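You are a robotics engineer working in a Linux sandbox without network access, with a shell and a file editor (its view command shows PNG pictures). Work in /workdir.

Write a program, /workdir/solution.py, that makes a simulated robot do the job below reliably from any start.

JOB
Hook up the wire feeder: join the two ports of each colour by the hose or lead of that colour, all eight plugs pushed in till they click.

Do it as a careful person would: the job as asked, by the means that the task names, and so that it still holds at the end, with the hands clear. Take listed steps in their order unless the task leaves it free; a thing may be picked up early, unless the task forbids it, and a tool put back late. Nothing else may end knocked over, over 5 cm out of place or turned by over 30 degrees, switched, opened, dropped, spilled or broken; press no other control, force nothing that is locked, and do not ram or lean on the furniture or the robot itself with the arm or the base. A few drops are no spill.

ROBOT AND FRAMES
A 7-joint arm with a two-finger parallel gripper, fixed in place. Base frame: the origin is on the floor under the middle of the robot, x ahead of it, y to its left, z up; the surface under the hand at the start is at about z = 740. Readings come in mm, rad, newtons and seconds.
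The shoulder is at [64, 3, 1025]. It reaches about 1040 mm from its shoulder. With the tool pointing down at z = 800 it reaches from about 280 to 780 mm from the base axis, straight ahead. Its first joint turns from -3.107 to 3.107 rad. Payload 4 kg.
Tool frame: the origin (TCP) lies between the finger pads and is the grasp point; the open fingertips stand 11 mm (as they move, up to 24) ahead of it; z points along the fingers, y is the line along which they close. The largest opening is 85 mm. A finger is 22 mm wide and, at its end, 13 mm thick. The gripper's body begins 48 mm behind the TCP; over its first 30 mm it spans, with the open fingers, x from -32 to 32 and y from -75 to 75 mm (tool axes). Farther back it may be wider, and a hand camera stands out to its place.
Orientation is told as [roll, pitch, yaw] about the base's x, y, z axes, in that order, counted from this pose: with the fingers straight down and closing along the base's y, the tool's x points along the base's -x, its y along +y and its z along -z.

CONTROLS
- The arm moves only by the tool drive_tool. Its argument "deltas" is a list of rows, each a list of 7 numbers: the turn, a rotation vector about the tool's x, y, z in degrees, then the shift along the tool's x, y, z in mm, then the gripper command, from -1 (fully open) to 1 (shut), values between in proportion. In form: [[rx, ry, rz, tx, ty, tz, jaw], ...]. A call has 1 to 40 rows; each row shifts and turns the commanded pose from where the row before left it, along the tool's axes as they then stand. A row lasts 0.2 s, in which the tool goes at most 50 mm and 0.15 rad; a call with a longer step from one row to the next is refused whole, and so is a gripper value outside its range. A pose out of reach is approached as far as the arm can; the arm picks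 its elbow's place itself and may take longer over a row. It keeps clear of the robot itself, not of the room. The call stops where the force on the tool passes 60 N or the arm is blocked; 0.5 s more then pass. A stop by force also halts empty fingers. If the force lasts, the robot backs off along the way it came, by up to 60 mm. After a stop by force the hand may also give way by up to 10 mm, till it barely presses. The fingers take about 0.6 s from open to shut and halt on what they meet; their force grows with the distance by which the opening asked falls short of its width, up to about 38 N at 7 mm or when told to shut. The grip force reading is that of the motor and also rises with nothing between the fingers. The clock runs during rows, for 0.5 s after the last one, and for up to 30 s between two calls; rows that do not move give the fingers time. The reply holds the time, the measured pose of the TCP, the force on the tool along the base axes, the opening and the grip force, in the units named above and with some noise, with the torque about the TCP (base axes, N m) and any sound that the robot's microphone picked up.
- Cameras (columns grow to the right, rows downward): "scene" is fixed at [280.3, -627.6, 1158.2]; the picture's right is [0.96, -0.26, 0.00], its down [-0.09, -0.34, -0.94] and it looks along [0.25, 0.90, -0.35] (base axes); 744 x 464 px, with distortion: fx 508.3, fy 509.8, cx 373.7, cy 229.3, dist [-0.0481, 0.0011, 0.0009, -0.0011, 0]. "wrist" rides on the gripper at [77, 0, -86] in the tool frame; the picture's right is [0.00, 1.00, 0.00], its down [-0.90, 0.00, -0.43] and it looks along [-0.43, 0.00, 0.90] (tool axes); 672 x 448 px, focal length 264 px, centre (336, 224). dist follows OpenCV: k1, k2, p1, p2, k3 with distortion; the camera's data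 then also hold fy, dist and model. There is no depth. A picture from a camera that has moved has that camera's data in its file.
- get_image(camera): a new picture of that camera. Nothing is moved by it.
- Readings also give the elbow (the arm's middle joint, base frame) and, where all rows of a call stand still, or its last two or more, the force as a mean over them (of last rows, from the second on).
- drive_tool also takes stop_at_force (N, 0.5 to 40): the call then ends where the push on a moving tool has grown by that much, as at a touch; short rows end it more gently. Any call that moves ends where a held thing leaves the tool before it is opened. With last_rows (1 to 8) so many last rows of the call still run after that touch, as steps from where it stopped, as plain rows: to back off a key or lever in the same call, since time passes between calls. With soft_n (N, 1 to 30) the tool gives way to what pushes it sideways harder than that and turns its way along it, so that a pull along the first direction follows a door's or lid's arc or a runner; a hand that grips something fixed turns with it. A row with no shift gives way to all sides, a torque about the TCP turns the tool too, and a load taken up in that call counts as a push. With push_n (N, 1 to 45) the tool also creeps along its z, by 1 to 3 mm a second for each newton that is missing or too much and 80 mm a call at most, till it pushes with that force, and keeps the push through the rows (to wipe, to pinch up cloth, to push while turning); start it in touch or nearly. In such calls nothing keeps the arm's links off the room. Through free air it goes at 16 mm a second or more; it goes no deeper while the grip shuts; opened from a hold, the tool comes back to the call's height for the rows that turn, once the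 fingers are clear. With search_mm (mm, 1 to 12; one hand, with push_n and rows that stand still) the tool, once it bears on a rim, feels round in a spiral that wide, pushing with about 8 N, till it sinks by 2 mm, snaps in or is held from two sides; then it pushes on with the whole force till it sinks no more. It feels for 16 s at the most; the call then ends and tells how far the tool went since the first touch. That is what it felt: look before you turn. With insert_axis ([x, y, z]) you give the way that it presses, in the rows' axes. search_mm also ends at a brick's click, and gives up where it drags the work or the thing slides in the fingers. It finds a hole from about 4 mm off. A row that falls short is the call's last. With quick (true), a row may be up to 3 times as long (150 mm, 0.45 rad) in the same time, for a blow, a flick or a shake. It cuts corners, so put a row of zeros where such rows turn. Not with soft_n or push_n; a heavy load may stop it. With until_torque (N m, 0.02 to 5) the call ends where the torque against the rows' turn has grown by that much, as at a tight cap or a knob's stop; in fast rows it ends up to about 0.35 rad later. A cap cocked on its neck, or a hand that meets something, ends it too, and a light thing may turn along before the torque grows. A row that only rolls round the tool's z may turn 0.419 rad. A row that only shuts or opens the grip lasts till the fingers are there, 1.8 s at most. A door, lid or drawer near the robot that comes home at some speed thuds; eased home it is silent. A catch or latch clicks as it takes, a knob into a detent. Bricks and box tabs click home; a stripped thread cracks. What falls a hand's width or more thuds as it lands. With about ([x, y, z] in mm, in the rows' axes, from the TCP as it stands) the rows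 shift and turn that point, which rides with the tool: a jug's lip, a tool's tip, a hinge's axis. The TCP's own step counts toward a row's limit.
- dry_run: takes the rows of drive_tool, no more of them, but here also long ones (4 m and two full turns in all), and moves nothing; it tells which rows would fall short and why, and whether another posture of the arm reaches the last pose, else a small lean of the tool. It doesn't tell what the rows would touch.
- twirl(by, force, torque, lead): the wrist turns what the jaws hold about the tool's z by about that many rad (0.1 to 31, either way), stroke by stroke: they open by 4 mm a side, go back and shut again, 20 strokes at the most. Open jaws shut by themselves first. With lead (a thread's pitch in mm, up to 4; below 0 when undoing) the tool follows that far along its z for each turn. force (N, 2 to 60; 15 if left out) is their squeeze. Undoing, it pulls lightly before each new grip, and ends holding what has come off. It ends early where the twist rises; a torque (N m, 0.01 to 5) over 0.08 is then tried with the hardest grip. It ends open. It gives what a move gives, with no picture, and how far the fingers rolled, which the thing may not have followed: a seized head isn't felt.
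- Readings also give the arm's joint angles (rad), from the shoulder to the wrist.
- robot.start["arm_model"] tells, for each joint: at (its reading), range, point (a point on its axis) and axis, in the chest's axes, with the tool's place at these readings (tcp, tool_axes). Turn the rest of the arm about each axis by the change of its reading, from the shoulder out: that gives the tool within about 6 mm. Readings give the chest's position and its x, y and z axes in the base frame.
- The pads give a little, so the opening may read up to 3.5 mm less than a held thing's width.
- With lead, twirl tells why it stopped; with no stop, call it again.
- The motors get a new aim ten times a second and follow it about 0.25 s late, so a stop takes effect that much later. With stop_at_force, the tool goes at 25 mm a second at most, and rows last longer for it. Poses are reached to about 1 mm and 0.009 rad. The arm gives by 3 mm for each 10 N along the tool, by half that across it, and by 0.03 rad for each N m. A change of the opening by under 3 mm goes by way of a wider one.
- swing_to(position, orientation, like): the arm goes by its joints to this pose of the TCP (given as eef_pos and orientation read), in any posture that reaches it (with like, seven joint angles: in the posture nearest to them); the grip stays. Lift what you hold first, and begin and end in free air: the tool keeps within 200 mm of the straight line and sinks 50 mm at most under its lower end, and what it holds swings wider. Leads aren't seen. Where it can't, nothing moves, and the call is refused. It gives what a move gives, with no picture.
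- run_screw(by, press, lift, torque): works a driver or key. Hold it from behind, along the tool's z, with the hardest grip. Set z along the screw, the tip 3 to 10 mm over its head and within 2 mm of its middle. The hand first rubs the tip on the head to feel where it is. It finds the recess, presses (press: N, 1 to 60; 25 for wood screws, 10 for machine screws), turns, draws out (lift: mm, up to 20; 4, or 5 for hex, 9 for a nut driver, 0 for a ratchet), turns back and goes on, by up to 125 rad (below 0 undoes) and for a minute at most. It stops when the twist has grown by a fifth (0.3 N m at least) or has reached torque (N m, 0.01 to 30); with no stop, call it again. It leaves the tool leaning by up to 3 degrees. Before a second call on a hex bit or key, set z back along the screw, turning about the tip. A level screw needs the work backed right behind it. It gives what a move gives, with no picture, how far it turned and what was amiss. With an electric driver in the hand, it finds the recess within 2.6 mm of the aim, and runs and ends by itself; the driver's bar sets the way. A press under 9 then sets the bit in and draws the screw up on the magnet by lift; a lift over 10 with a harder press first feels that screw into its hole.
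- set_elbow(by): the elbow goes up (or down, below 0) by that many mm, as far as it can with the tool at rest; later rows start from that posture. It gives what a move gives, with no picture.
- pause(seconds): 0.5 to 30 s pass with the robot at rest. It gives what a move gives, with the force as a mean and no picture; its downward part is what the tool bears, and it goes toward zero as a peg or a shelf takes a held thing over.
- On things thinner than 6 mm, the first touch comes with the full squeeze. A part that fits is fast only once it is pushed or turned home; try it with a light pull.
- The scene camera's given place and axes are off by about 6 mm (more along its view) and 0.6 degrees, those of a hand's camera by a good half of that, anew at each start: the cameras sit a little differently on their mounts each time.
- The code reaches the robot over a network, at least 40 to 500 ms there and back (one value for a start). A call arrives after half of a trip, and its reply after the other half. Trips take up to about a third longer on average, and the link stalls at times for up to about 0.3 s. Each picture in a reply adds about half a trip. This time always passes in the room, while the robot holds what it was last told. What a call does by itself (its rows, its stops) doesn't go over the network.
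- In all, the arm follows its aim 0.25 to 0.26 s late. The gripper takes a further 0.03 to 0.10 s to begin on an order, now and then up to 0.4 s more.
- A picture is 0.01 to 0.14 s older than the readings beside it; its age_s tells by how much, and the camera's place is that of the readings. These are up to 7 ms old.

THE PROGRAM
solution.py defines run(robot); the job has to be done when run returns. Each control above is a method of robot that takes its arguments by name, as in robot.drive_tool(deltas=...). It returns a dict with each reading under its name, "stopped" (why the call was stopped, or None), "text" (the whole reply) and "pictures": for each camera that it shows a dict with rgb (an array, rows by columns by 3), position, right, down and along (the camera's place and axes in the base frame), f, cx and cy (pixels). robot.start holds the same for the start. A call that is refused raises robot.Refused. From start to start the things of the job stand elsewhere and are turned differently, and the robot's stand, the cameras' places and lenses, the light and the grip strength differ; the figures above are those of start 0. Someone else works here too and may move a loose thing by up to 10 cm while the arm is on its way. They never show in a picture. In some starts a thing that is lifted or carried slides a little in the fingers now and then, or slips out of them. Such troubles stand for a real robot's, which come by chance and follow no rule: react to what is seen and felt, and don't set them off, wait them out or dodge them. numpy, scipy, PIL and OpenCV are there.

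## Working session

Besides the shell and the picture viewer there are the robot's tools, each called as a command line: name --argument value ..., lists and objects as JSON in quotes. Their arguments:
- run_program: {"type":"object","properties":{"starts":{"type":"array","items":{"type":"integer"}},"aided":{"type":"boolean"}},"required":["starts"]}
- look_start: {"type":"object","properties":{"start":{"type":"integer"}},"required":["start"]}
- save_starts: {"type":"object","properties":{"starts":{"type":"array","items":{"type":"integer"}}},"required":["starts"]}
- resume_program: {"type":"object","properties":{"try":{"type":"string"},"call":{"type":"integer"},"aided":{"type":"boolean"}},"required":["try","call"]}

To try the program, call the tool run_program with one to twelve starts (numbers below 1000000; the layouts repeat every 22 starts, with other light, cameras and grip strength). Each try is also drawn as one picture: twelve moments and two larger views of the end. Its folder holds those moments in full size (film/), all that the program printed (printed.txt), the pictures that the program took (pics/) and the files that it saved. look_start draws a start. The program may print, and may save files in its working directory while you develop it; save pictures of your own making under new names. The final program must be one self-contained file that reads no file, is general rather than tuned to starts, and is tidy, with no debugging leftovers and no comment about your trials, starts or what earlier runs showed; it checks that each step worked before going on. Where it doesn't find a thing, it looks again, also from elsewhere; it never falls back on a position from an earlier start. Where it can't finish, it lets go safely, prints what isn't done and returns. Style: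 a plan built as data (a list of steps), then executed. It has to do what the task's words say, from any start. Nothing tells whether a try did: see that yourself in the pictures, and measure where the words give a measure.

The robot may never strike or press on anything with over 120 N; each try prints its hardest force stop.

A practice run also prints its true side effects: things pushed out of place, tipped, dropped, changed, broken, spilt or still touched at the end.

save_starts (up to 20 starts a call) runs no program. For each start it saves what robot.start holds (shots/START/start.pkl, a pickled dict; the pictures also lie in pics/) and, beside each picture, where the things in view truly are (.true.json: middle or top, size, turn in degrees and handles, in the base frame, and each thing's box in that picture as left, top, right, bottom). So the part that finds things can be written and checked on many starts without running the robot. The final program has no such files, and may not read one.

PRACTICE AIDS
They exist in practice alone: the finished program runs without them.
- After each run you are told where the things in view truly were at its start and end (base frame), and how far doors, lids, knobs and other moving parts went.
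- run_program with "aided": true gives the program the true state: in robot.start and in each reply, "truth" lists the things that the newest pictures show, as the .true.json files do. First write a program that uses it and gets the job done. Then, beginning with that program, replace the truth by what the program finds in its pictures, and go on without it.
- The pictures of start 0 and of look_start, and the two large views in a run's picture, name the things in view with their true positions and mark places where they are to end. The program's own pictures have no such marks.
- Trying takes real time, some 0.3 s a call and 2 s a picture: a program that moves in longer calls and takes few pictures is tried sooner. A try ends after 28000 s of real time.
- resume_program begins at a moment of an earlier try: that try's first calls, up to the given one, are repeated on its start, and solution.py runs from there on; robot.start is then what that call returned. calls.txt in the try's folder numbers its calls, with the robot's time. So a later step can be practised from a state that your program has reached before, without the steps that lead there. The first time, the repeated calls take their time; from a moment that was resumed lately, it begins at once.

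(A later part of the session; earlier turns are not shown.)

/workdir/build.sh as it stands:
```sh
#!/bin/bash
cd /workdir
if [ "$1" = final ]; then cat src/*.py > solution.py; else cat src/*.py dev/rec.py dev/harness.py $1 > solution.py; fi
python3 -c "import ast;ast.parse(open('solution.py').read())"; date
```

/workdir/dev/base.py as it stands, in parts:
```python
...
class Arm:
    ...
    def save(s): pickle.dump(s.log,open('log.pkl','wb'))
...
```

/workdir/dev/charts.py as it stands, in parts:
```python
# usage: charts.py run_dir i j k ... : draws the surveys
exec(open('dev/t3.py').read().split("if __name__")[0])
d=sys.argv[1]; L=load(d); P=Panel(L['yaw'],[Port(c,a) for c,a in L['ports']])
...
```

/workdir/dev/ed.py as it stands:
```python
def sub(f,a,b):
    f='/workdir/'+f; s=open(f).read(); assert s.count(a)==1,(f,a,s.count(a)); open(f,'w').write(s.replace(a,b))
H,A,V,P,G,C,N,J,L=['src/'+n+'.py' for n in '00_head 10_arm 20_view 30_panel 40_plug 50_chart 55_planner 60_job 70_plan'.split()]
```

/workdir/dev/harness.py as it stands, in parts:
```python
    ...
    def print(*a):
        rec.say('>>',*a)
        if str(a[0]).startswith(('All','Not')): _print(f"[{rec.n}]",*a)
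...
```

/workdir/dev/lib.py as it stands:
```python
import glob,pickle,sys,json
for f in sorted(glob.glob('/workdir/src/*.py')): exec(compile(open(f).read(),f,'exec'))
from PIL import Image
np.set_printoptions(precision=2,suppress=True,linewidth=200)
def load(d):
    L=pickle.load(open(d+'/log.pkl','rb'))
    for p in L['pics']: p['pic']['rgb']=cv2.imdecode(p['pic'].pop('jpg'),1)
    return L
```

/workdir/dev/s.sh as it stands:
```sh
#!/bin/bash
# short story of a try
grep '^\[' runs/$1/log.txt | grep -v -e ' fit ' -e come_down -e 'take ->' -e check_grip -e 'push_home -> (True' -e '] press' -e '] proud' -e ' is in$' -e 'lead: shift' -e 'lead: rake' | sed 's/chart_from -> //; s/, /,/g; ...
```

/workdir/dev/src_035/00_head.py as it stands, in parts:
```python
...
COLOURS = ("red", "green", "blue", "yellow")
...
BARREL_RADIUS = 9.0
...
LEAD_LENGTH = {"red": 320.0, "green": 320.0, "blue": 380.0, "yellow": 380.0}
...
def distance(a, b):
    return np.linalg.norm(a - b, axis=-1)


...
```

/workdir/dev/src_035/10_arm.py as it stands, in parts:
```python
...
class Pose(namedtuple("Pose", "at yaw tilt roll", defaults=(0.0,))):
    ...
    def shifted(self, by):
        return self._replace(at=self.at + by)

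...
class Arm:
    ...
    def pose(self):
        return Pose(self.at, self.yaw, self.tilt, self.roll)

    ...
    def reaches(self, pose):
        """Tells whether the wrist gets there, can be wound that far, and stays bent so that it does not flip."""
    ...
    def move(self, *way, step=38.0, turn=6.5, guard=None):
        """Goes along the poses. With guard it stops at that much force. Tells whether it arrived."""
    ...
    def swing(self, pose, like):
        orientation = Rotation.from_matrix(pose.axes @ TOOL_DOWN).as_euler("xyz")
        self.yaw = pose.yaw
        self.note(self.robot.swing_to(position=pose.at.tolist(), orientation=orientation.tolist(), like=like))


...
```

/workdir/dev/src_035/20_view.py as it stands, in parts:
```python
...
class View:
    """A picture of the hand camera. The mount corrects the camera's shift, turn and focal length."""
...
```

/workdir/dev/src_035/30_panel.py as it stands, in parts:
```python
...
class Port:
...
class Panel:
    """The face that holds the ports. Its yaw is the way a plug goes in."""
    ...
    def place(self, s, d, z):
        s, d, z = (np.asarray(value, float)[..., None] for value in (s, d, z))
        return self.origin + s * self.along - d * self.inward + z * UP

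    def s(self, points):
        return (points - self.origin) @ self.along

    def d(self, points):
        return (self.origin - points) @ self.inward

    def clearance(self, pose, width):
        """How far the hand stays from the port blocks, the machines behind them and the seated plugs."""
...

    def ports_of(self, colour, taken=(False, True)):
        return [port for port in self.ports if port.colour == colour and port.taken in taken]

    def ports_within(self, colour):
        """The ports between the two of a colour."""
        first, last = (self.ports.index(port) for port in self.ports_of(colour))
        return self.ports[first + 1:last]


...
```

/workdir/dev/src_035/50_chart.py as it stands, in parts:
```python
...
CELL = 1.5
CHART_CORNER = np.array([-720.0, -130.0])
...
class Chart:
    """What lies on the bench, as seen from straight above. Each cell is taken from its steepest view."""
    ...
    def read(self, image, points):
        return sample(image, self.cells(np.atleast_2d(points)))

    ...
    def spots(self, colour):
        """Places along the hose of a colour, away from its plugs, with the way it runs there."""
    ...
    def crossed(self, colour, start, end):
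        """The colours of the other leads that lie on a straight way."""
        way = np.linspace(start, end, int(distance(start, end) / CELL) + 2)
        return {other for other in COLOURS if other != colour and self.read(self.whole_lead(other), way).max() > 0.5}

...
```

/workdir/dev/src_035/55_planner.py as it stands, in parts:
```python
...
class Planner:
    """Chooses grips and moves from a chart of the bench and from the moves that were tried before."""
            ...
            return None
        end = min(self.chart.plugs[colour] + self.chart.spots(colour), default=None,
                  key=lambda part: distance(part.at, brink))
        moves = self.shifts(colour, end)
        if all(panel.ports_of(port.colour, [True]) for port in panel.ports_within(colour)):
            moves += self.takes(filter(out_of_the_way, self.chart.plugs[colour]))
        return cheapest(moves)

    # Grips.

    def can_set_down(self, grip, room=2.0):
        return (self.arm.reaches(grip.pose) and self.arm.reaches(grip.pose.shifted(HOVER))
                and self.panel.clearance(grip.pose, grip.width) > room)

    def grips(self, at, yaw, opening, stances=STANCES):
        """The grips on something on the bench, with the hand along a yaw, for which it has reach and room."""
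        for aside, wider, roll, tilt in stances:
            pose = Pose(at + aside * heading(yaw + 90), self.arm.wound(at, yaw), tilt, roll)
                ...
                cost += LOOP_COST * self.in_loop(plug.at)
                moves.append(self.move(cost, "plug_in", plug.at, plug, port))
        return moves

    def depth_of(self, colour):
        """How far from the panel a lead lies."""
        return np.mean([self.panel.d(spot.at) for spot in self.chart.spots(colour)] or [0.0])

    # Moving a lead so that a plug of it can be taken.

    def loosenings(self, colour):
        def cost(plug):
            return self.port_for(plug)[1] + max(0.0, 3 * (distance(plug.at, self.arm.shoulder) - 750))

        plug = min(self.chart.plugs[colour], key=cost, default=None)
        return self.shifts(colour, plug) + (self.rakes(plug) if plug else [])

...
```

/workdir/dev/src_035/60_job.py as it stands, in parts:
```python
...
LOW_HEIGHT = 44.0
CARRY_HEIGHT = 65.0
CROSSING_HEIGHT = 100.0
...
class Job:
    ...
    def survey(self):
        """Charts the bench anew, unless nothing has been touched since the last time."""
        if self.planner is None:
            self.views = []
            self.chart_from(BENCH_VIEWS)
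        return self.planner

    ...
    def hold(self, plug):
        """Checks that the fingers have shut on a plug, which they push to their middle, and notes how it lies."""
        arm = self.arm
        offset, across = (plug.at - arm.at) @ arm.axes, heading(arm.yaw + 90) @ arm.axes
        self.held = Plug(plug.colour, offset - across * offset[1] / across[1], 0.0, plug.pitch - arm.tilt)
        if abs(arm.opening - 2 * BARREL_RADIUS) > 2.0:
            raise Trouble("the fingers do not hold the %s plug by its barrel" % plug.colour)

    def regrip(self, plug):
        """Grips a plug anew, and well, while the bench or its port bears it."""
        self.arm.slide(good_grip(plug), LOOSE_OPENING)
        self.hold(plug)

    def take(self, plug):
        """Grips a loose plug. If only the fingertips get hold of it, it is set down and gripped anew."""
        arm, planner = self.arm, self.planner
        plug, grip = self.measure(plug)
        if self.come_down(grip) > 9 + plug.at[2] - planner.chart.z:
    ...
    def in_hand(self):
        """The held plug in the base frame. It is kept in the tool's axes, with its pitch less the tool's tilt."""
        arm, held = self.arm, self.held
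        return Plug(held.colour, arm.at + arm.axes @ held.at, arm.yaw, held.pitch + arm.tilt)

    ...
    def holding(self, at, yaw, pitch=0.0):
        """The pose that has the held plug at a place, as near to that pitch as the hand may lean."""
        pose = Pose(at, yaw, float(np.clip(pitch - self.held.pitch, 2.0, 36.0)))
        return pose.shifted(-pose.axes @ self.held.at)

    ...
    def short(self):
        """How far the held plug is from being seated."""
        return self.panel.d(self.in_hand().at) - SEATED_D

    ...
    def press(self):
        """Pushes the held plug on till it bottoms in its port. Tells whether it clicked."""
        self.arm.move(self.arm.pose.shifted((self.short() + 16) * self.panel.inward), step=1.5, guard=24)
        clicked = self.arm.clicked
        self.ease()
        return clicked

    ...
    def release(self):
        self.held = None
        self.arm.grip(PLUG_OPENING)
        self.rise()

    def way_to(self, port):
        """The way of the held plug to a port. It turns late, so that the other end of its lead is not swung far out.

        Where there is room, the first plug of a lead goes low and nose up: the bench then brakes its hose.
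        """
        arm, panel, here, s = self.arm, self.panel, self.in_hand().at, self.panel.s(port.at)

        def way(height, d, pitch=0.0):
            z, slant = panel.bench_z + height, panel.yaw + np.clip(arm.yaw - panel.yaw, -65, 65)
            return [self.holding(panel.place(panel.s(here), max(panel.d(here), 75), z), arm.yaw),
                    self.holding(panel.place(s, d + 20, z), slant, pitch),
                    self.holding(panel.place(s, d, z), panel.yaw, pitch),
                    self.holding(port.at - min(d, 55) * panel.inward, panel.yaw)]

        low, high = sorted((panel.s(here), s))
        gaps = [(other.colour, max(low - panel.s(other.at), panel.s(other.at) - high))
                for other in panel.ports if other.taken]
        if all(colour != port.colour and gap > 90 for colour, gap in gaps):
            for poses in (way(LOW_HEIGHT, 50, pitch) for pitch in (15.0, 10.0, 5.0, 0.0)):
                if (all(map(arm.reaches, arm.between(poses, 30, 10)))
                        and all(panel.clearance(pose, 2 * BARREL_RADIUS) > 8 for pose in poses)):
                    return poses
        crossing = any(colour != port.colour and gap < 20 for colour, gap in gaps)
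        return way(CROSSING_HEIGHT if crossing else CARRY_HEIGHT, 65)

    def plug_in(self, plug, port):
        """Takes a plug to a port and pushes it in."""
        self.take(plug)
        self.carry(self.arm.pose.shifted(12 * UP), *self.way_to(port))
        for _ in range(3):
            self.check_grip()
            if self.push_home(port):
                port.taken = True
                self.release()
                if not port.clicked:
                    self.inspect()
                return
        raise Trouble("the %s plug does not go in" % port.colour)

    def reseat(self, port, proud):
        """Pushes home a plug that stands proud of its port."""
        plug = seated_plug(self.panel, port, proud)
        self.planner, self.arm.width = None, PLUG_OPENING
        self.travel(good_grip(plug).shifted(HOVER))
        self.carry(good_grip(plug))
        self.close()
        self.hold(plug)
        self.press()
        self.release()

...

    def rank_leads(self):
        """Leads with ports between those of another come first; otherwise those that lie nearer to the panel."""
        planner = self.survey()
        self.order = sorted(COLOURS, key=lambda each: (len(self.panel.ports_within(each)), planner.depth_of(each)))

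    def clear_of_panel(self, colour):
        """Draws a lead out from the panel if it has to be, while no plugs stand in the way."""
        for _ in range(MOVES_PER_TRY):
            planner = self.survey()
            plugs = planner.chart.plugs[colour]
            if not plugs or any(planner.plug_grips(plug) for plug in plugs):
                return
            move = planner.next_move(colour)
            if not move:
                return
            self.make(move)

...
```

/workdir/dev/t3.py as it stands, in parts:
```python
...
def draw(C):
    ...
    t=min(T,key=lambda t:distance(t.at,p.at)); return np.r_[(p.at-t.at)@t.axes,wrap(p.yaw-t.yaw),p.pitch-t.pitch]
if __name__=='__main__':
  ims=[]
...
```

View /workdir/v/m.png

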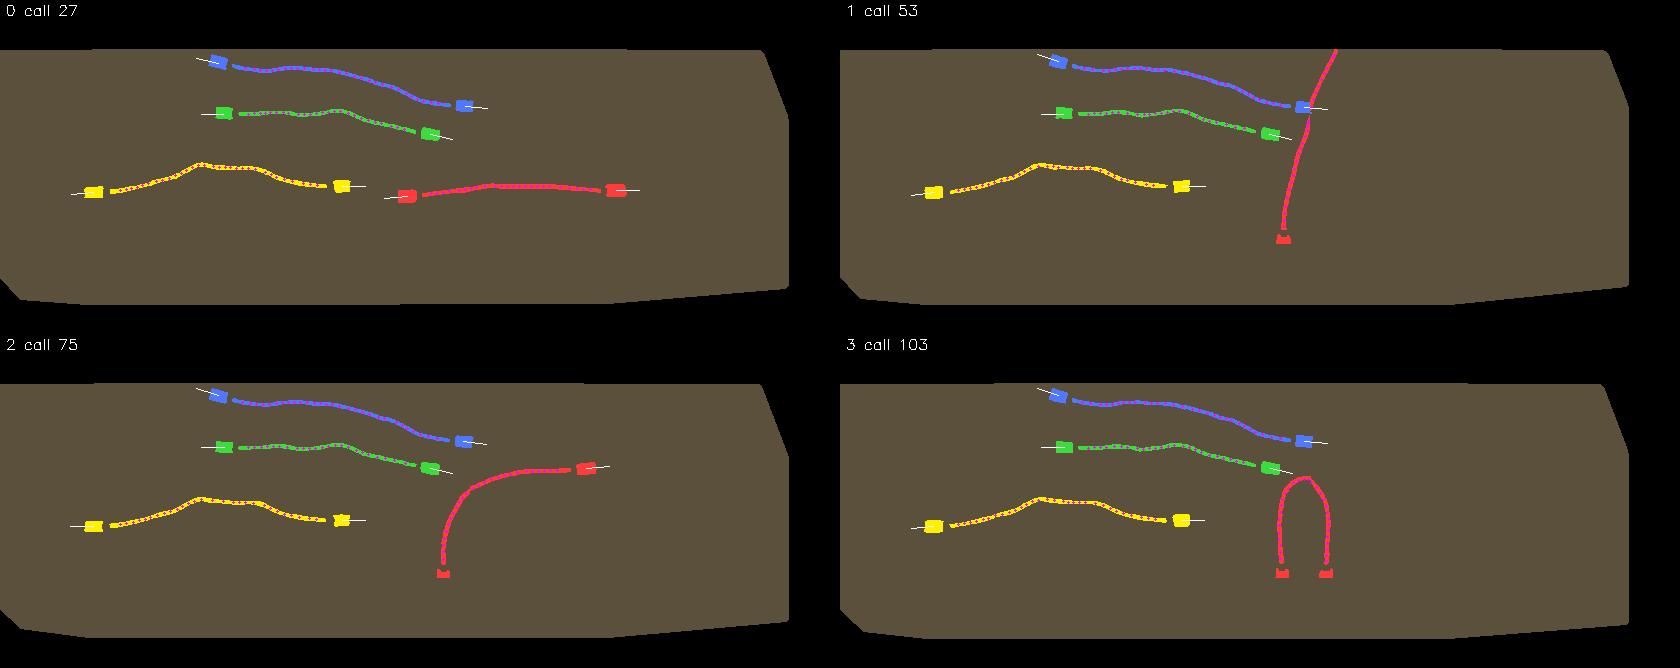

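```bash
cd /workdir && cat > dev/t26.py <<'EOF'
# first charts of all layouts, cached
exec(open('dev/t3.py').read().split("if __name__")[0])
import os
by={}
for f in sorted(glob.glob('runs/02[7-9]_start*/log.pkl')+glob.glob('runs/03[05]_start*/log.pkl')): by[int(f.split('start')[1].split('/')[0])%22]=f[:-8]
ims=[]; cache={}
for lay in sorted(by):
    L=load(by[lay]); P=Panel(L['yaw'],[Port(c,a) for c,a in L['ports']]); n,tk,k=L['charts'][0]
    cache[lay]=dict(yaw=L['yaw'],ports=L['ports'],mount=L['mount'],pics=L['pics'][n-k:n])
    C=Chart(P,[View(p['pic'],L['mount'],p['reading']['opening']) for p in L['pics'][n-k:n]])
    im=np.ascontiguousarray(draw(C)[40:300,120:-100]); 
    for p in P.ports:
        x=int((P.s(p.at)-CHART_CORNER[0])/CELL)-120; y=C.inland.shape[0]-int(130/CELL)-40
        cv2.circle(im,(x,y),5,dict(red=(255,60,60),green=(60,220,60),blue=(80,120,255),yellow=(255,240,0))[p.colour],2)
    cv2.putText(im,f"L{lay}",(5,30),0,1,(255,255,255),2); ims.append(cv2.resize(im,None,fx=.55,fy=.55,interpolation=cv2.INTER_AREA))
pickle.dump(cache,open('dev/first.pkl','wb'))
while len(ims)%4: ims.append(0*ims[0])
Image.fromarray(np.vstack([np.hstack(ims[i:i+4]) for i in range(0,len(ims),4)])).save('v/m.png'); print(len(by))
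EOF
python3 dev/t26.py
```

```text
22
```

View /workdir/v/m.png

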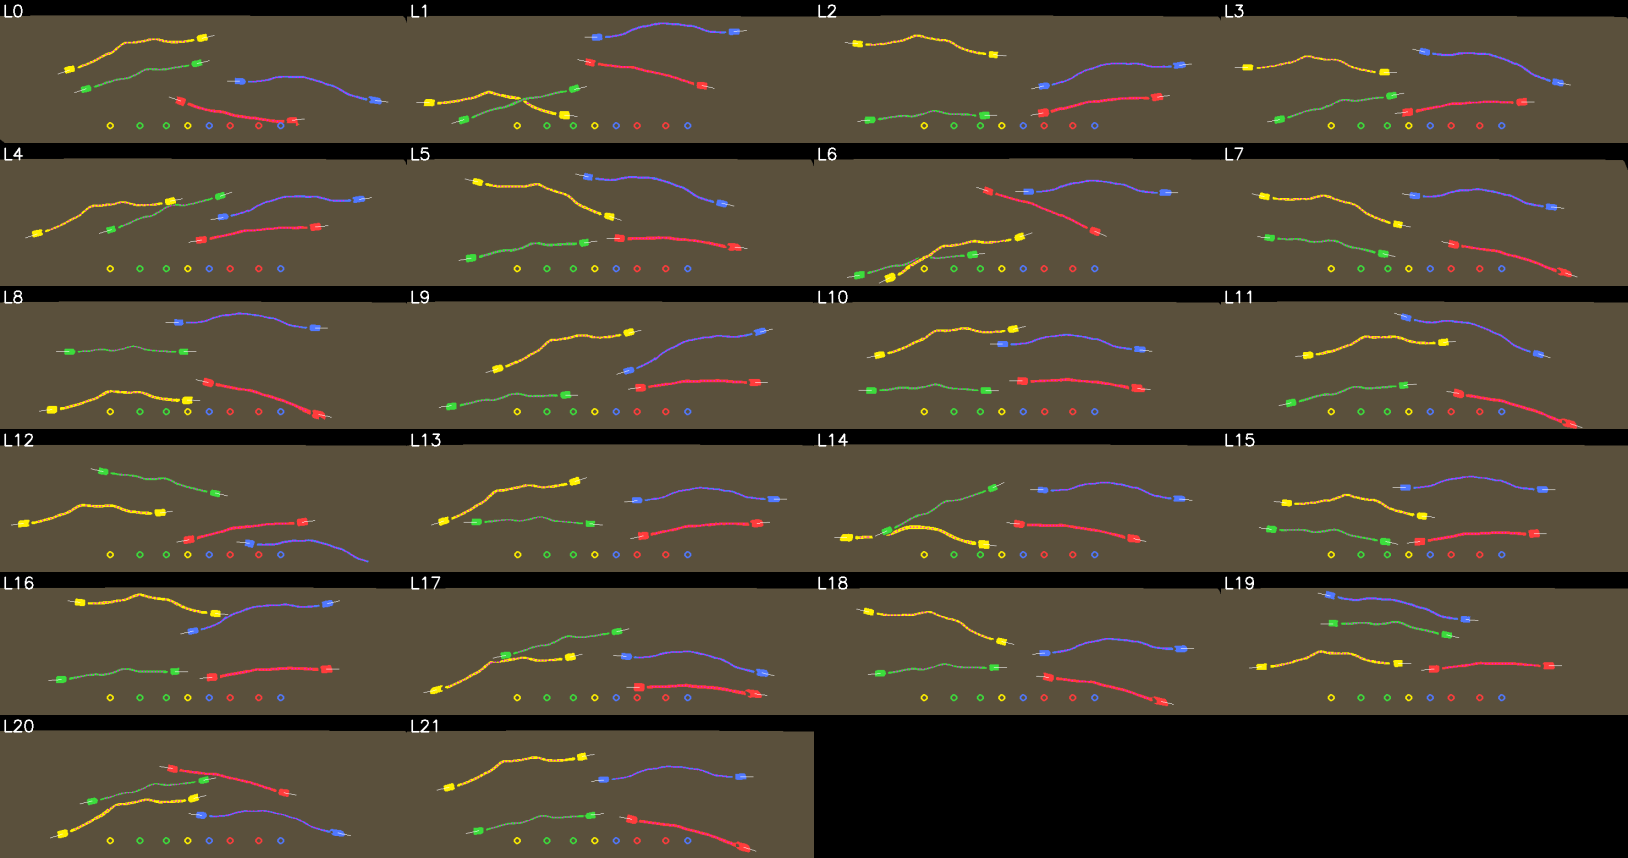

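```bash
cd /workdir && cat > dev/t27.py <<'EOF'
import re,glob,sys
for f in sorted(glob.glob('runs/%s_start*/log.txt'%sys.argv[1])):
    L=open(f).read().split('\n'); seen=set(); out=[]
    for i,l in enumerate(L):
        m=re.search(r"\] plug_in \('(\w+)'",l)
        if m and m[1] not in seen and m[1] in('red','green'):
            for k in range(i+1,len(L)):
                if '] plug_in' in L[k]: break
                if 'check_grip' in L[k]:
                    seen.add(m[1]); d=[x for x in L[i:k] if 'stop_at_force=8' in x][-2:]
                    fit=[x for x in L[i:k] if '] fit 1' in x][-1]
                    g=re.search(r'p(\[.*?\]) o(\[.*?\])',d[0]); out.append(f"{m[1][0]} d={fit.split(',')[1]} z={eval(g[1])[2]:.0f} o={g[2]}"); break
    print(f[5:-8],int(f[5:-8].split('start')[1])%22,out)
EOF
python3 dev/t27.py 035; dev/s.sh 035_start248 14 | grep -v -e hold -e measure;  dev/s.sh 035_start244 34 | grep -v -e hold -e measure; dev/s.sh 035_start253 70 36| grep -v -e hold -e measure
```

```text
035_start244 2 ['g d= 44 z=801 o=[0.2, -22.2, -15.0]', 'r d= 49 z=802 o=[-0.2, -26.9, 29.0]']
035_start247 5 ['g d= 49 z=799 o=[-0.6, -20.3, 9.0]', 'r d= 50 z=799 o=[-0.4, -27.1, -8.3]']
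035_start248 6 ['g d= 48 z=800 o=[-0.2, -22.2, 65.5]', 'r d= 53 z=856 o=[-0.2, -11.7, 35.7]']
035_start250 8 ['r d= 51 z=798 o=[0.1, -20.2, -18.2]', 'g d= 50 z=800 o=[0.3, -22.3, 35.5]']
035_start251 9 ['g d= 50 z=798 o=[-0.2, -22.2, -41.2]', 'r d= 50 z=798 o=[-0.2, -19.8, -2.6]']
035_start253 11 ['r d= 51 z=803 o=[0.0, -27.1, -20.6]', 'g d= 49 z=798 o=[-0.6, -20.1, 12.1]']
035_start255 13 ['r d= 53 z=801 o=[0.3, -27.3, 5.7]', 'g d= 51 z=800 o=[0.0, -22.1, 6.0]']
035_start256 14 ['r d= 50 z=798 o=[0.3, -27.5, -17.7]', 'g d= 48 z=800 o=[0.0, -21.9, 41.3]']
035_start258 16 ['g d= 49 z=798 o=[0.0, -19.9, 51.4]', 'r d= 52 z=803 o=[0.2, -16.6, 38.9]']
035_start260 18 ['r d= 49 z=800 o=[0.0, -22.8, 67.9]', 'g d= 51 z=799 o=[0.3, -21.6, 44.1]']
035_start261 19 ['r d= 50 z=800 o=[0.0, -16.7, 42.0]', 'g d= 54 z=851 o=[0.0, -12.0, 45.1]']
035_start263 21 ['r d= 49 z=804 o=[-0.3, -17.4, 62.8]', 'g d= 49 z=800 o=[-0.1, -22.1, 71.4]']
[27 61s] r[(226,100,66),(-65,209,-108)] g[(-417,-20,-78),(-109,36,96)] b[(418,205,90),(43,208,-90)] y[(-332,-27,-66),(21,84,108)]
[27 61s] rake ((-146,32,743),(-146,21,766))
[46 97s] r[(225,100,66),(-65,209,-108)] g[(-400,-14,-60),(-108,89,96)] b[(418,204,90),(44,208,-90)] y[(-320,-12,-60),(20,90,90)]
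[46 97s] plug_in ('green',(-108,89,749),'->',(-86,0,780))
[57 121s] regrip (-118,146,749)
[79 168s] r[(226,100,66),(-66,209,-108)] g[] b[(418,204,90),(44,207,-90)] y[(-291,60,-66),(64,131,90)]
[79 168s] shift ('green',(-146,278,766),22,22.0,'->',(-259,165,766),90)
[100 220s] r[(225,100,66),(-66,209,-108)] g[(-297,175,-96)] b[(418,205,90),(44,208,-90)] y[(62,76,78),(-305,108,-90)]
[100 220s] plug_in ('green',(-297,175,749),'->',(-159,0,780))
[27 56s] r[(395,76,96),(84,32,-78)] g[(-388,13,-84),(-76,25,90)] b[(456,163,96),(86,106,-78)] y[(-422,221,-96),(-50,191,84)]
[27 56s] plug_in ('green',(-388,13,749),'->',(-159,0,780))
[56 118s] r[(298,70,-96),(610,26,84)] g[(67,83,66)] b[(87,106,-78),(456,163,96)] y[(-422,221,-96),(-50,191,84)]
[56 118s] shift ('green',(27,102,766),-114,22.0,'->',(3,160,766),-70)
[78 160s] r[(298,70,-96),(607,27,84)] g[(47,209,114)] b[(87,106,-78),(455,162,96)] y[(-422,221,-96),(-50,191,84)]
[78 160s] >> RESCUE red plug_in 200 (613,25,749)
[78 160s] plug_in ('red',(298,70,749),'->',(88,0,780))
[82 169s] >> connect: the red plug does not lie as it was charted
[92 184s] r[(298,70,-96),(607,26,78)] g[(48,209,114)] b[(456,163,96),(86,105,-78)] y[(-421,221,-96),(-50,191,84)]
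[92 184s] >> RESCUE red plug_in 400 (613,26,749)
[92 184s] plug_in ('red',(298,70,749),'->',(88,0,780))
[96 193s] >> connect: the red plug does not lie as it was charted
[106 208s] r[(298,70,-96),(607,26,78)] g[(47,209,114)] b[(455,163,96),(87,106,-78)] y[(-422,221,-96),(-50,191,84)]
[106 208s] >> RESCUE red plug_in 600 (613,25,749)
[106 208s] plug_in ('red',(298,70,749),'->',(88,0,780))
[110 216s] >> connect: the red plug does not lie as it was charted
[120 231s] r[(299,70,-96),(607,26,78)] g[(47,209,114)] b[(456,163,96),(87,106,-78)] y[(-422,221,-96),(-50,191,84)]
[120 231s] plug_in ('green',(47,209,749),'->',(-86,0,780))
[146 289s] r[(298,69,-96),(607,26,78)] b[(456,163,96),(87,106,-78)] y[(-422,222,-96),(-50,198,90)]
[146 289s] shift ('red',(330,66,766),84,22.0,'->',(203,200,766),84)
[166 333s] r[(168,206,-102),(460,98,60)] b[(457,163,96),(87,106,-78)] y[(-422,221,-96),(-49,197,90)]
[166 333s] plug_in ('red',(460,98,749),'->',(166,0,780))
[193 394s] r[] b[(456,163,96),(87,106,-78)] y[(-422,221,-96),(-49,197,90)]
[193 394s] shift ('red',(117,275,766),20,22.0,'->',(-1,156,766),105)
[213 442s] r[(-48,158,-84)] b[(456,163,96),(87,106,-78)] y[(-422,222,-96),(-49,197,90)]
[213 442s] plug_in ('red',(-48,158,749),'->',(88,0,780))
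[276 553s] >> connect: a plug stood proud of its port
[284 563s] b[(314,172,72),(-44,248,-96)]
[284 563s] plug_in ('blue',(-44,248,749),'->',(30,0,780))
[314 627s] b[]
[314 627s] shift ('blue',(64,260,766),165,22.0,'->',(182,165,766),90)
[336 678s] b[(302,163,90)]
[336 678s] plug_in ('blue',(302,163,749),'->',(226,0,780))
[365 734s] reseat ('yellow',np.float64(6))
[373 753s] >> inspect: a plug stood proud of its port
[383 767s] >> All eight plugs are in.
```

```bash
cd /workdir && grep -A9 -E '^\[78 ' runs/035_start244/log.txt | tail -12 | cut -c1-170; grep -n -E 'proud|reseat|press|push_home|plug_in|snap' runs/035_start253/log.txt | sed -n '24,75p' | cut -c1-170
```

```text
[78 160s] chart_from -> r[(298, 70, -96), (607, 27, 84)] g[(47, 209, 114)] b[(87, 106, -78), (455, 162, 96)] y[(-422, 221, -96), (-50, 191, 84)]
[78 160s] >> RESCUE red plug_in 200 (613, 25, 749.1)
[78 160s] plug_in ('red', (298, 70, 749.1), '->', (88, 0, 780.1))
   79 166.9 drive 19  p[492.3, 507.4, 862.9] o[8.0, -4.9, -96.8] F[-0.1, -0.1, -0.8] w57.8 q6=-1.382 q7=-2.782 
   80 picture 24 wrist
[80 167s] fit 1 (293, 69, 745.3) 4.4 0.95 err None
   81 169.0 drive 4  p[561.7, 501.1, 819.6] o[7.9, -4.9, -96.8] F[0.1, 0.5, -0.6] w57.8 q6=-1.445 q7=-2.646 
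   82 picture 25 wrist
[82 169s] fit 2 (294, 70, 747.4) 0.8 0.95 err None
[82 169s] >> connect: the red plug does not lie as it was charted
   83 171.3 drive 6 stop_at_force=8.0 p[562.4, 502.3, 840.6] o[7.9, -4.8, -96.8] F[0.2, 0.5, -0.6] w57.8 q6=-1.494 q7=-2.632 
   84 172.8 drive 3  p[551.9, 503.9, 875.9] o[8.0, -4.8, -96.8] F[-0.1, 0.4, -0.1] w57.8 q6=-1.555 q7=-2.632 
376:[269 536s] proud yellow -0.0
380:[269 536s] proud green 0.2
384:[269 536s] proud green 0.5
388:[269 536s] proud yellow 8.7
392:[269 536s] proud red -0.1
396:[269 536s] proud red 0.1
397:[269 536s] reseat ('yellow', np.float64(8.7))
403:[273 548s] press -> (False, np.float64(5.9))
407:[276 553s] >> connect: a plug stood proud of its port
417:[284 563s] plug_in ('blue', (-44, 248, 749.2), '->', (30, 0, 780.2))
449:   303 612.4 drive 16 stop_at_force=24 p[626.8, 229.0, 797.2] o[-0.3, -11.0, -0.2] F[-1.6, -1.6, 0.0] w18.1 q6=-0.885 q7=-0.997 heard: snap | stopped in row 14: the f
450:[303 612s] press -> (True, np.float64(-0.6))
451:[303 612s] push_home -> (True, (30, 20, 780.3))
489:[336 678s] plug_in ('blue', (302, 163, 749.2), '->', (226, 0, 780.2))
520:   354 720.6 drive 16 stop_at_force=24 p[629.0, 424.9, 797.0] o[-0.4, -11.6, 0.0] F[-2.1, -2.5, 0.3] w17.7 q6=-1.152 q7=-1.04 heard: snap | stopped in row 14: the for
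521:[354 721s] press -> (True, np.float64(-0.8))
522:[354 721s] push_home -> (True, (226, 20, 779.9))
537:[365 734s] proud yellow 0.2
541:[365 734s] proud green -0.1
545:[365 734s] proud green 0.1
549:[365 734s] proud yellow 6.1
553:[365 734s] proud blue 0.5
557:[365 734s] proud red 0.2
561:[365 734s] proud red -0.1
565:[365 734s] proud blue -0.3
566:[365 734s] reseat ('yellow', np.float64(6.1))
571:   369 746.4 drive 16 stop_at_force=24 p[627.2, 171.2, 798.9] o[-0.8, -11.1, -0.3] F[-4.1, -3.6, 2.8] w18.0 q6=-0.827 q7=-0.925 heard: snap | stopped in row 13: the f
573:[370 748s] press -> (True, np.float64(-0.2))
577:[373 753s] >> inspect: a plug stood proud of its port
589:[381 761s] proud yellow -0.0
593:[381 761s] proud green -0.1
597:[381 761s] proud green 0.4
601:[381 761s] proud yellow 0.6
605:[381 761s] proud blue 0.1
609:[381 761s] proud red 0.1
613:[381 761s] proud red 0.3
617:[381 761s] proud blue -0.1
```

```bash
cd /workdir && sed -n '335,368p;397,407p;566,574p' runs/035_start253/log.txt | grep -v picture | cut -c1-230; cat src/40_plug.py | sed -n 55,99p
```

```text
   246 485.0 drive 8 stop_at_force=4 p[446.4, 217.6, 769.9] o[-0.3, -11.8, 98.3] F[0.4, 0.5, -0.8] w18.2 q6=-0.831 q7=0.365 
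[246 485s] regrip (24, 206, 748.2)
   247 487.4 drive 5  p[446.9, 219.0, 766.0] o[0.0, -12.1, 98.2] F[-0.7, 0.0, 2.9] w17.7 q6=-0.827 q7=0.368 
[247 487s] hold -> (array([ 0.1,  0. , 18.2]), np.float64(-12.1))
   248 496.1 drive 40 stop_at_force=8.0 p[564.4, 167.4, 822.3] o[0.2, -12.4, 65.2] F[0.2, 0.0, 0.0] w17.7 q6=-0.911 q7=0.164 
   249 502.6 drive 29 stop_at_force=8.0 p[592.6, 168.7, 796.3] o[0.2, -12.2, -0.1] F[0.0, -0.1, 0.2] w17.7 q6=-0.738 q7=-1.054 
[250 503s] fit 1 (-30, 65, 777.9) 0.6 0.6 err None
[250 503s] fit 1 (-30, 63, 777.8) -9.3 0.63 err None
[250 503s] fit 1 (-30, 66, 778.4) 0.7 0.93 err None
[250 503s] fit 1 (-30, 66, 778.4) 0.4 0.98 err None
[250 503s] fit 1 (-30, 59, 777.0) -23.8 0.6 err None
[250 503s] fit 1 (-30, 46, 778.7) 9.5 0.23 err None
[250 503s] fit 1 (-32, 55, 785.1) 9.2 0.3 err None
[250 503s] check_grip -> (array([10.8,  0. , 15.9]), np.float64(-11.8))
   251 505.6 drive 6 stop_at_force=8.0 p[614.7, 170.4, 797.5] o[-0.3, -11.9, 0.1] F[0.4, -1.1, -0.4] w17.7 q6=-0.798 q7=-0.995 
   252 506.7 drive 2  p[615.2, 171.1, 798.6] o[-0.3, -11.9, 0.1] F[-1.1, -1.2, 0.3] w17.7 q6=-0.799 q7=-0.995 
   253 507.8 drive 2  p[614.9, 170.9, 798.2] o[0.3, -11.7, 0.0] F[-0.7, -1.2, -0.6] w17.7 q6=-0.794 q7=-0.984 
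   254 510.7 drive 16 stop_at_force=6 p[630.3, 170.7, 797.4] o[0.1, -11.5, 0.0] F[0.8, -0.4, -0.4] w17.7 q6=-0.829 q7=-0.948 stopped in row 11: the force on the tool changed by as much as was asked; the commanded pose now lies on 
[254 511s] regrip (-28, 28, 780.2)
   255 513.7 drive 7  p[617.4, 171.4, 798.2] o[0.1, -12.2, 0.0] F[-0.3, -0.5, -0.7] w17.3 q6=-0.791 q7=-0.991 
[255 514s] hold -> (array([-1.6,  0. , 18.8]), np.float64(-12.2))
   256 517.8 drive 17 stop_at_force=24 p[631.7, 170.5, 799.7] o[-0.3, -11.5, 0.1] F[-14.4, -3.4, 6.8] w17.3 q6=-0.841 q7=-0.942 
   257 518.8 drive 2  p[631.6, 170.4, 799.5] o[-0.1, -12.0, 0.0] F[2.7, -1.0, -0.1] w17.3 q6=-0.826 q7=-0.955 
[257 519s] press -> (False, np.float64(-6.7))
   258 521.9 drive 12 stop_at_force=9 p[630.6, 170.6, 799.4] o[0.0, -12.4, -0.1] F[0.0, -0.9, 0.1] w17.3 q6=-0.812 q7=-0.965 stopped in row 12: the force on the tool changed by as much as was asked; the commanded pose now lies on 
[258 522s] push_home -> (True, (-28, 15, 781.4))
   259 523.0 drive 1  p[630.5, 170.6, 799.2] o[0.0, -12.4, 0.0] F[0.5, 0.6, 0.2] w28.1 q6=-0.812 q7=-0.965 
   260 525.7 drive 10 stop_at_force=8.0 p[630.6, 170.7, 840.1] o[0.0, -12.4, -0.1] F[-0.6, -1.2, 0.1] w28.1 q6=-0.892 q7=-0.915 
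   261 527.4 drive 5  p[549.4, 170.0, 875.5] o[0.0, -12.5, -0.1] F[0.5, -0.2, 0.0] w28.1 q6=-0.836 q7=-1.019 
   262 529.3 drive 6  p[584.8, 2.4, 879.0] o[0.3, -17.1, -0.3] F[-0.3, 0.3, 0.2] w85.0 q6=-0.681 q7=-0.698 
   264 531.5 drive 5  p[588.6, 139.9, 880.4] o[-0.2, -16.8, 0.3] F[-0.1, 0.6, 1.1] w85.0 q6=-0.771 q7=-0.969 
[269 536s] reseat ('yellow', np.float64(8.7))
   270 540.1 drive 7  p[616.7, 172.2, 853.1] o[0.2, -12.2, 0.0] F[0.5, 0.0, -0.5] w28.9 q6=-0.901 q7=-0.922 
   271 543.4 drive 13 stop_at_force=8.0 p[616.9, 172.1, 797.9] o[0.1, -12.1, 0.0] F[0.4, -0.4, -0.1] w28.9 q6=-0.789 q7=-0.993 
   272 544.4 drive 1  p[617.0, 171.8, 798.5] o[-0.4, -12.0, 0.0] F[-0.3, -1.5, 1.5] w17.8 q6=-0.803 q7=-0.991 
[272 544s] hold -> (array([-0.8,  0. , 18.9]), np.float64(-12.0))
   273 547.7 drive 18 stop_at_force=24 p[620.1, 171.3, 798.8] o[-0.4, -11.1, 0.0] F[-0.8, -1.5, 1.5] w17.8 q6=-0.829 q7=-0.963 stopped in row 13: the force on the tool changed by as much as was asked; the commanded pose now lies o
[273 548s] press -> (False, np.float64(5.9))
   274 548.9 drive 1  p[620.6, 171.8, 798.5] o[-0.1, -11.8, 0.0] F[-0.2, -0.6, -0.6] w27.6 q6=-0.81 q7=-0.977 
   275 551.6 drive 10 stop_at_force=8.0 p[619.6, 172.0, 839.9] o[-0.1, -11.8, 0.0] F[0.0, 0.0, -0.7] w27.6 q6=-0.89 q7=-0.927 
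   276 553.3 drive 5  p[549.8, 169.9, 874.3] o[-0.2, -11.8, 0.0] F[-0.4, -0.4, -0.7] w27.6 q6=-0.852 q7=-1.007 
[276 553s] >> connect: a plug stood proud of its port
[365 734s] reseat ('yellow', np.float64(6.1))
   366 738.7 drive 6  p[618.4, 171.5, 853.8] o[-0.2, -11.9, -0.1] F[0.0, -1.1, -0.1] w27.7 q6=-0.894 q7=-0.885 
   367 742.0 drive 13 stop_at_force=8.0 p[621.4, 172.2, 798.3] o[-0.2, -11.9, -0.1] F[0.4, -0.5, -0.2] w27.7 q6=-0.784 q7=-0.951 
   368 743.0 drive 1  p[620.6, 171.0, 798.3] o[-0.3, -11.8, -0.2] F[-0.7, -2.2, -0.2] w18.0 q6=-0.785 q7=-0.951 
[368 743s] hold -> (array([ 0.2,  0. , 18.5]), np.float64(-11.8))
   369 746.4 drive 16 stop_at_force=24 p[627.2, 171.2, 798.9] o[-0.8, -11.1, -0.3] F[-4.1, -3.6, 2.8] w18.0 q6=-0.827 q7=-0.925 heard: snap | stopped in row 13: the force on the tool changed by as much as was asked; the commanded 
   370 747.5 drive 2  p[627.0, 170.9, 798.6] o[-0.3, -11.7, -0.1] F[-0.4, -2.9, 1.5] w18.0 q6=-0.803 q7=-0.932 
[370 748s] press -> (True, np.float64(-0.2))
   371 748.5 drive 1  p[627.2, 173.0, 798.5] o[0.2, -11.9, -0.2] F[-0.1, 0.0, -0.2] w28.4 q6=-0.792 q7=-0.935 
            edges, falls = find_edges(kind(view, plug.colour), pixels, normals, reach)
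            good = falls > 6.0
            seen.append((view, points[good], normals[good], edges[good]))
            count += len(points)

        def misfit(values):
            moved = guess.changed(values)
            axes = moved.axes
            gaps = [np.sum(normals * (edges - view.project(moved.at + points @ axes.T)), 1)
                    for view, points, normals, edges in seen]
            return np.concatenate([0.7 * values / spread, *gaps])

        fit = least_squares(misfit, change, loss="soft_l1", f_scale=0.6, max_nfev=12)
        change = fit.x
    return guess.changed(change), float(np.sum(np.abs(fit.fun[5:]) < 1.2) / count)


def points_true(view, plug):
    """Tells whether the black boot of a plug is behind its barrel and the bright nose before it."""
    marks = [plug.at + grid(way * np.array([17, 19, 21]), (-1, 1), (3,)) @ plug.axes.T for way in (-1, 1)]
    boot, nose = (sample(view.value, view.project(points)).mean() for points in marks)
    return boot < 0.7 * nose


def seated_plug(panel, port, proud=0.0):
    return Plug(port.colour, port.at - (SEATED_D + proud) * panel.inward, panel.yaw, 0.0)


def has_plug(views, panel, port):
    """Tells whether a barrel of a port's colour stands out of it. What is known holds, unless all views deny it."""
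    plug = seated_plug(panel, port)
    marks = plug.at + grid((-9, -6, -3), (-4, 0, 4), (BARREL_RADIUS - 1,)) @ plug.axes.T
    sights = [sample(view.masks[port.colour], view.project(marks)).mean() > 0.25
              for view in views if view.clear(view.project(marks)).all()]
    return (any(sights) or not sights) if port.taken else (all(sights) and len(sights) > 1)


def stands_proud(views, panel, port):
    """How far the plug in a port stands out of its seat."""
    plug, spread = seated_plug(panel, port), np.array([10.0, 0.7, 0.7, 2.0, 2.0])
    view = min(views, key=lambda view: (not view.clear(view.project(plug.at)), distance(view.at, plug.at)))
    fits = [fit_plug([view], plug, spread, [x, 0, 0, 0, 0]) for x in (0, -6, -12)]
    return panel.d(max(fits, key=lambda fit: fit[1])[0].at) - SEATED_D
```

```bash
cd /workdir && python3 - <<'EOF'
exec(open('dev/ed.py').read())
s=open(J).read()
a=s.index("    def rank_leads"); b=s.index("    def clear_of_panel")
s=s[:a]+'''    def rank_leads(self):
        self.order = self.survey().ranking()

'''+s[b:]
a=s.index("    def way_to"); b=s.index("    def plug_in(")
s=s[:a]+'''    def way_to(self, port):
        """The way of the held plug to a port. It turns late, so that the other end of its lead is not swung far out.

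        Where there is room, the first plug of a lead goes low and nose up: the bench then brakes its hose.
        """
        arm, panel, here, s = self.arm, self.panel, self.in_hand().at, self.panel.s(port.at)

        def way(height, d, pitch=0.0):
            z, slant = panel.bench_z + height, panel.yaw + np.clip(arm.yaw - panel.yaw, -65, 65)
            return [self.holding(panel.place(panel.s(here), max(panel.d(here), 75), z), arm.yaw),
                    self.holding(panel.place(s, d + 20, z), slant, pitch),
                    self.holding(panel.place(s, d, z), panel.yaw, pitch),
                    self.holding(port.at - min(d, 55) * panel.inward, panel.yaw)]

        def is_free(poses):
            between = arm.between(poses, 10, 6)
            return (all(panel.clearance(pose, 2 * BARREL_RADIUS) > 8 for pose in poses)
                    and all(arm.reaches(pose) and panel.hose_gap(pose.at) > 25 for pose in between))

        seated = [other for other in panel.ports if other.taken]
        if all(other.colour != port.colour and distance(other.at, port.at) > 90 for other in seated):
            for pitch in (15.0, 10.0, 5.0, 0.0):
                if is_free(way(LOW_HEIGHT, 50, pitch)):
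                    return way(LOW_HEIGHT, 50, pitch)
        low, high = sorted((panel.s(here), s))
        crossing = any(other.colour != port.colour and low - 20 < panel.s(other.at) < high + 20 for other in seated)
        return way(CROSSING_HEIGHT if crossing else CARRY_HEIGHT, 65)

'''+s[b:]
s=s.replace('''        self.hold(plug)
        self.press()
        self.release()
''','''        self.hold(plug)
        if not self.press() and self.short() > 2.5:
            self.arm.move(self.arm.pose.shifted(-4 * self.panel.inward), step=1.5, guard=15)
            self.press()
        self.release()
''').replace('"""Pushes home a plug that stands proud of its port."""','"""Pushes home a plug that stands proud of its port. If it jams, it is eased back and pushed again."""')
open(J,'w').write(s)
sub(P,'''    def ports_of(self''','''    def hose_gap(self, at):
        """How far a place is, seen from above, from where the hoses of the seated plugs run clear of the bench."""
        return min((np.hypot(self.s(at) - self.s(port.at), max(0.0, self.d(at) - 140))
                    for port in self.ports if port.taken), default=np.inf)

    def ports_of(self''')
s=open(N).read()
a=s.index("    def depth_of"); b=s.index("    # Moving a lead so")
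s=s[:a]+s[b:]
s=s.replace('''    # Grips.
''','''    # The order of the leads.

    def depth_of(self, colour):
        """How far from the panel a lead lies."""
        return np.mean([self.panel.d(spot.at) for spot in self.chart.spots(colour)] or [0.0])

    def swept_by(self, colour):
        """The leads that lie farther out than this one before both its ports, where its free end will swing."""
        out = np.outer([self.depth_of(colour), LEAD_LENGTH[colour]], -self.panel.inward)
        return set.intersection(*(self.chart.crossed(colour, *(port.at + out)) for port in self.panel.ports_of(colour)))

    def ranking(self):
        """A lead waits for those with ports between its own and, if it can, for those that it would sweep aside.

        Otherwise the inner leads come first, and those that lie nearer to the panel.
        """
        order, within = [], self.panel.ports_within

        def waits(colour):
            return any(port.colour not in order for port in within(colour))

        def rank(colour):
            sweeps = any(other not in order and not waits(other) for other in self.swept_by(colour))
            return waits(colour), sweeps, len(within(colour)), self.depth_of(colour)

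        for _ in COLOURS:
            order.append(min((colour for colour in COLOURS if colour not in order), key=rank))
        return order

    # Grips.
''')
open(N,'w').write(s)
EOF
cat > dev/t28.py <<'EOF'
exec(open('dev/t5.py').read().split("if __name__")[0])
for lay,c in pickle.load(open('dev/first.pkl','rb')).items():
    P=Panel(c['yaw'],[Port(*x) for x in c['ports']]); V=[View(p['pic'],c['mount'],p['reading']['opening']) for p in c['pics']]
    pl=Planner(arm,Chart(P,V),[]); t=time.time(); o=pl.ranking(); t=time.time()-t
    old=sorted(COLOURS, key=lambda each: (len(P.ports_within(each)), pl.depth_of(each)))
    print(lay,''.join(x[0] for x in o),'' if o==old else 'was '+''.join(x[0] for x in old),round(t,1),end=' | ')
EOF
python3 dev/t28.py; awk 'length>120{print FILENAME":"FNR}' src/*.py
```

```text
0 rgby  1.6 | 1 gryb  1.2 | 2 grby  1.2 | 3 gryb  1.4 | 4 rgyb  1.3 | 5 gryb  1.2 | 6 gryb  1.2 | 7 rgyb  1.3 | 8 rgyb  1.2 | 9 grby  1.2 | 10 grby  1.4 | 11 rgyb  1.1 | 12 rgby  1.1 | 13 rgyb  1.1 | 14 rgyb  1.4 | 15 rgyb  1.2 | 16 grby  1.5 | 17 rgyb  1.3 | 18 rgby  1.2 | 19 rbgy was rgyb 1.2 | 20 grby  1.5 | 21 rgby  1.2 | 
```

```bash
cd /workdir && ./build.sh && rm -rf dev/src_036 && cp -r src dev/src_036
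```

```text
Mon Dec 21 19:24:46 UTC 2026
```

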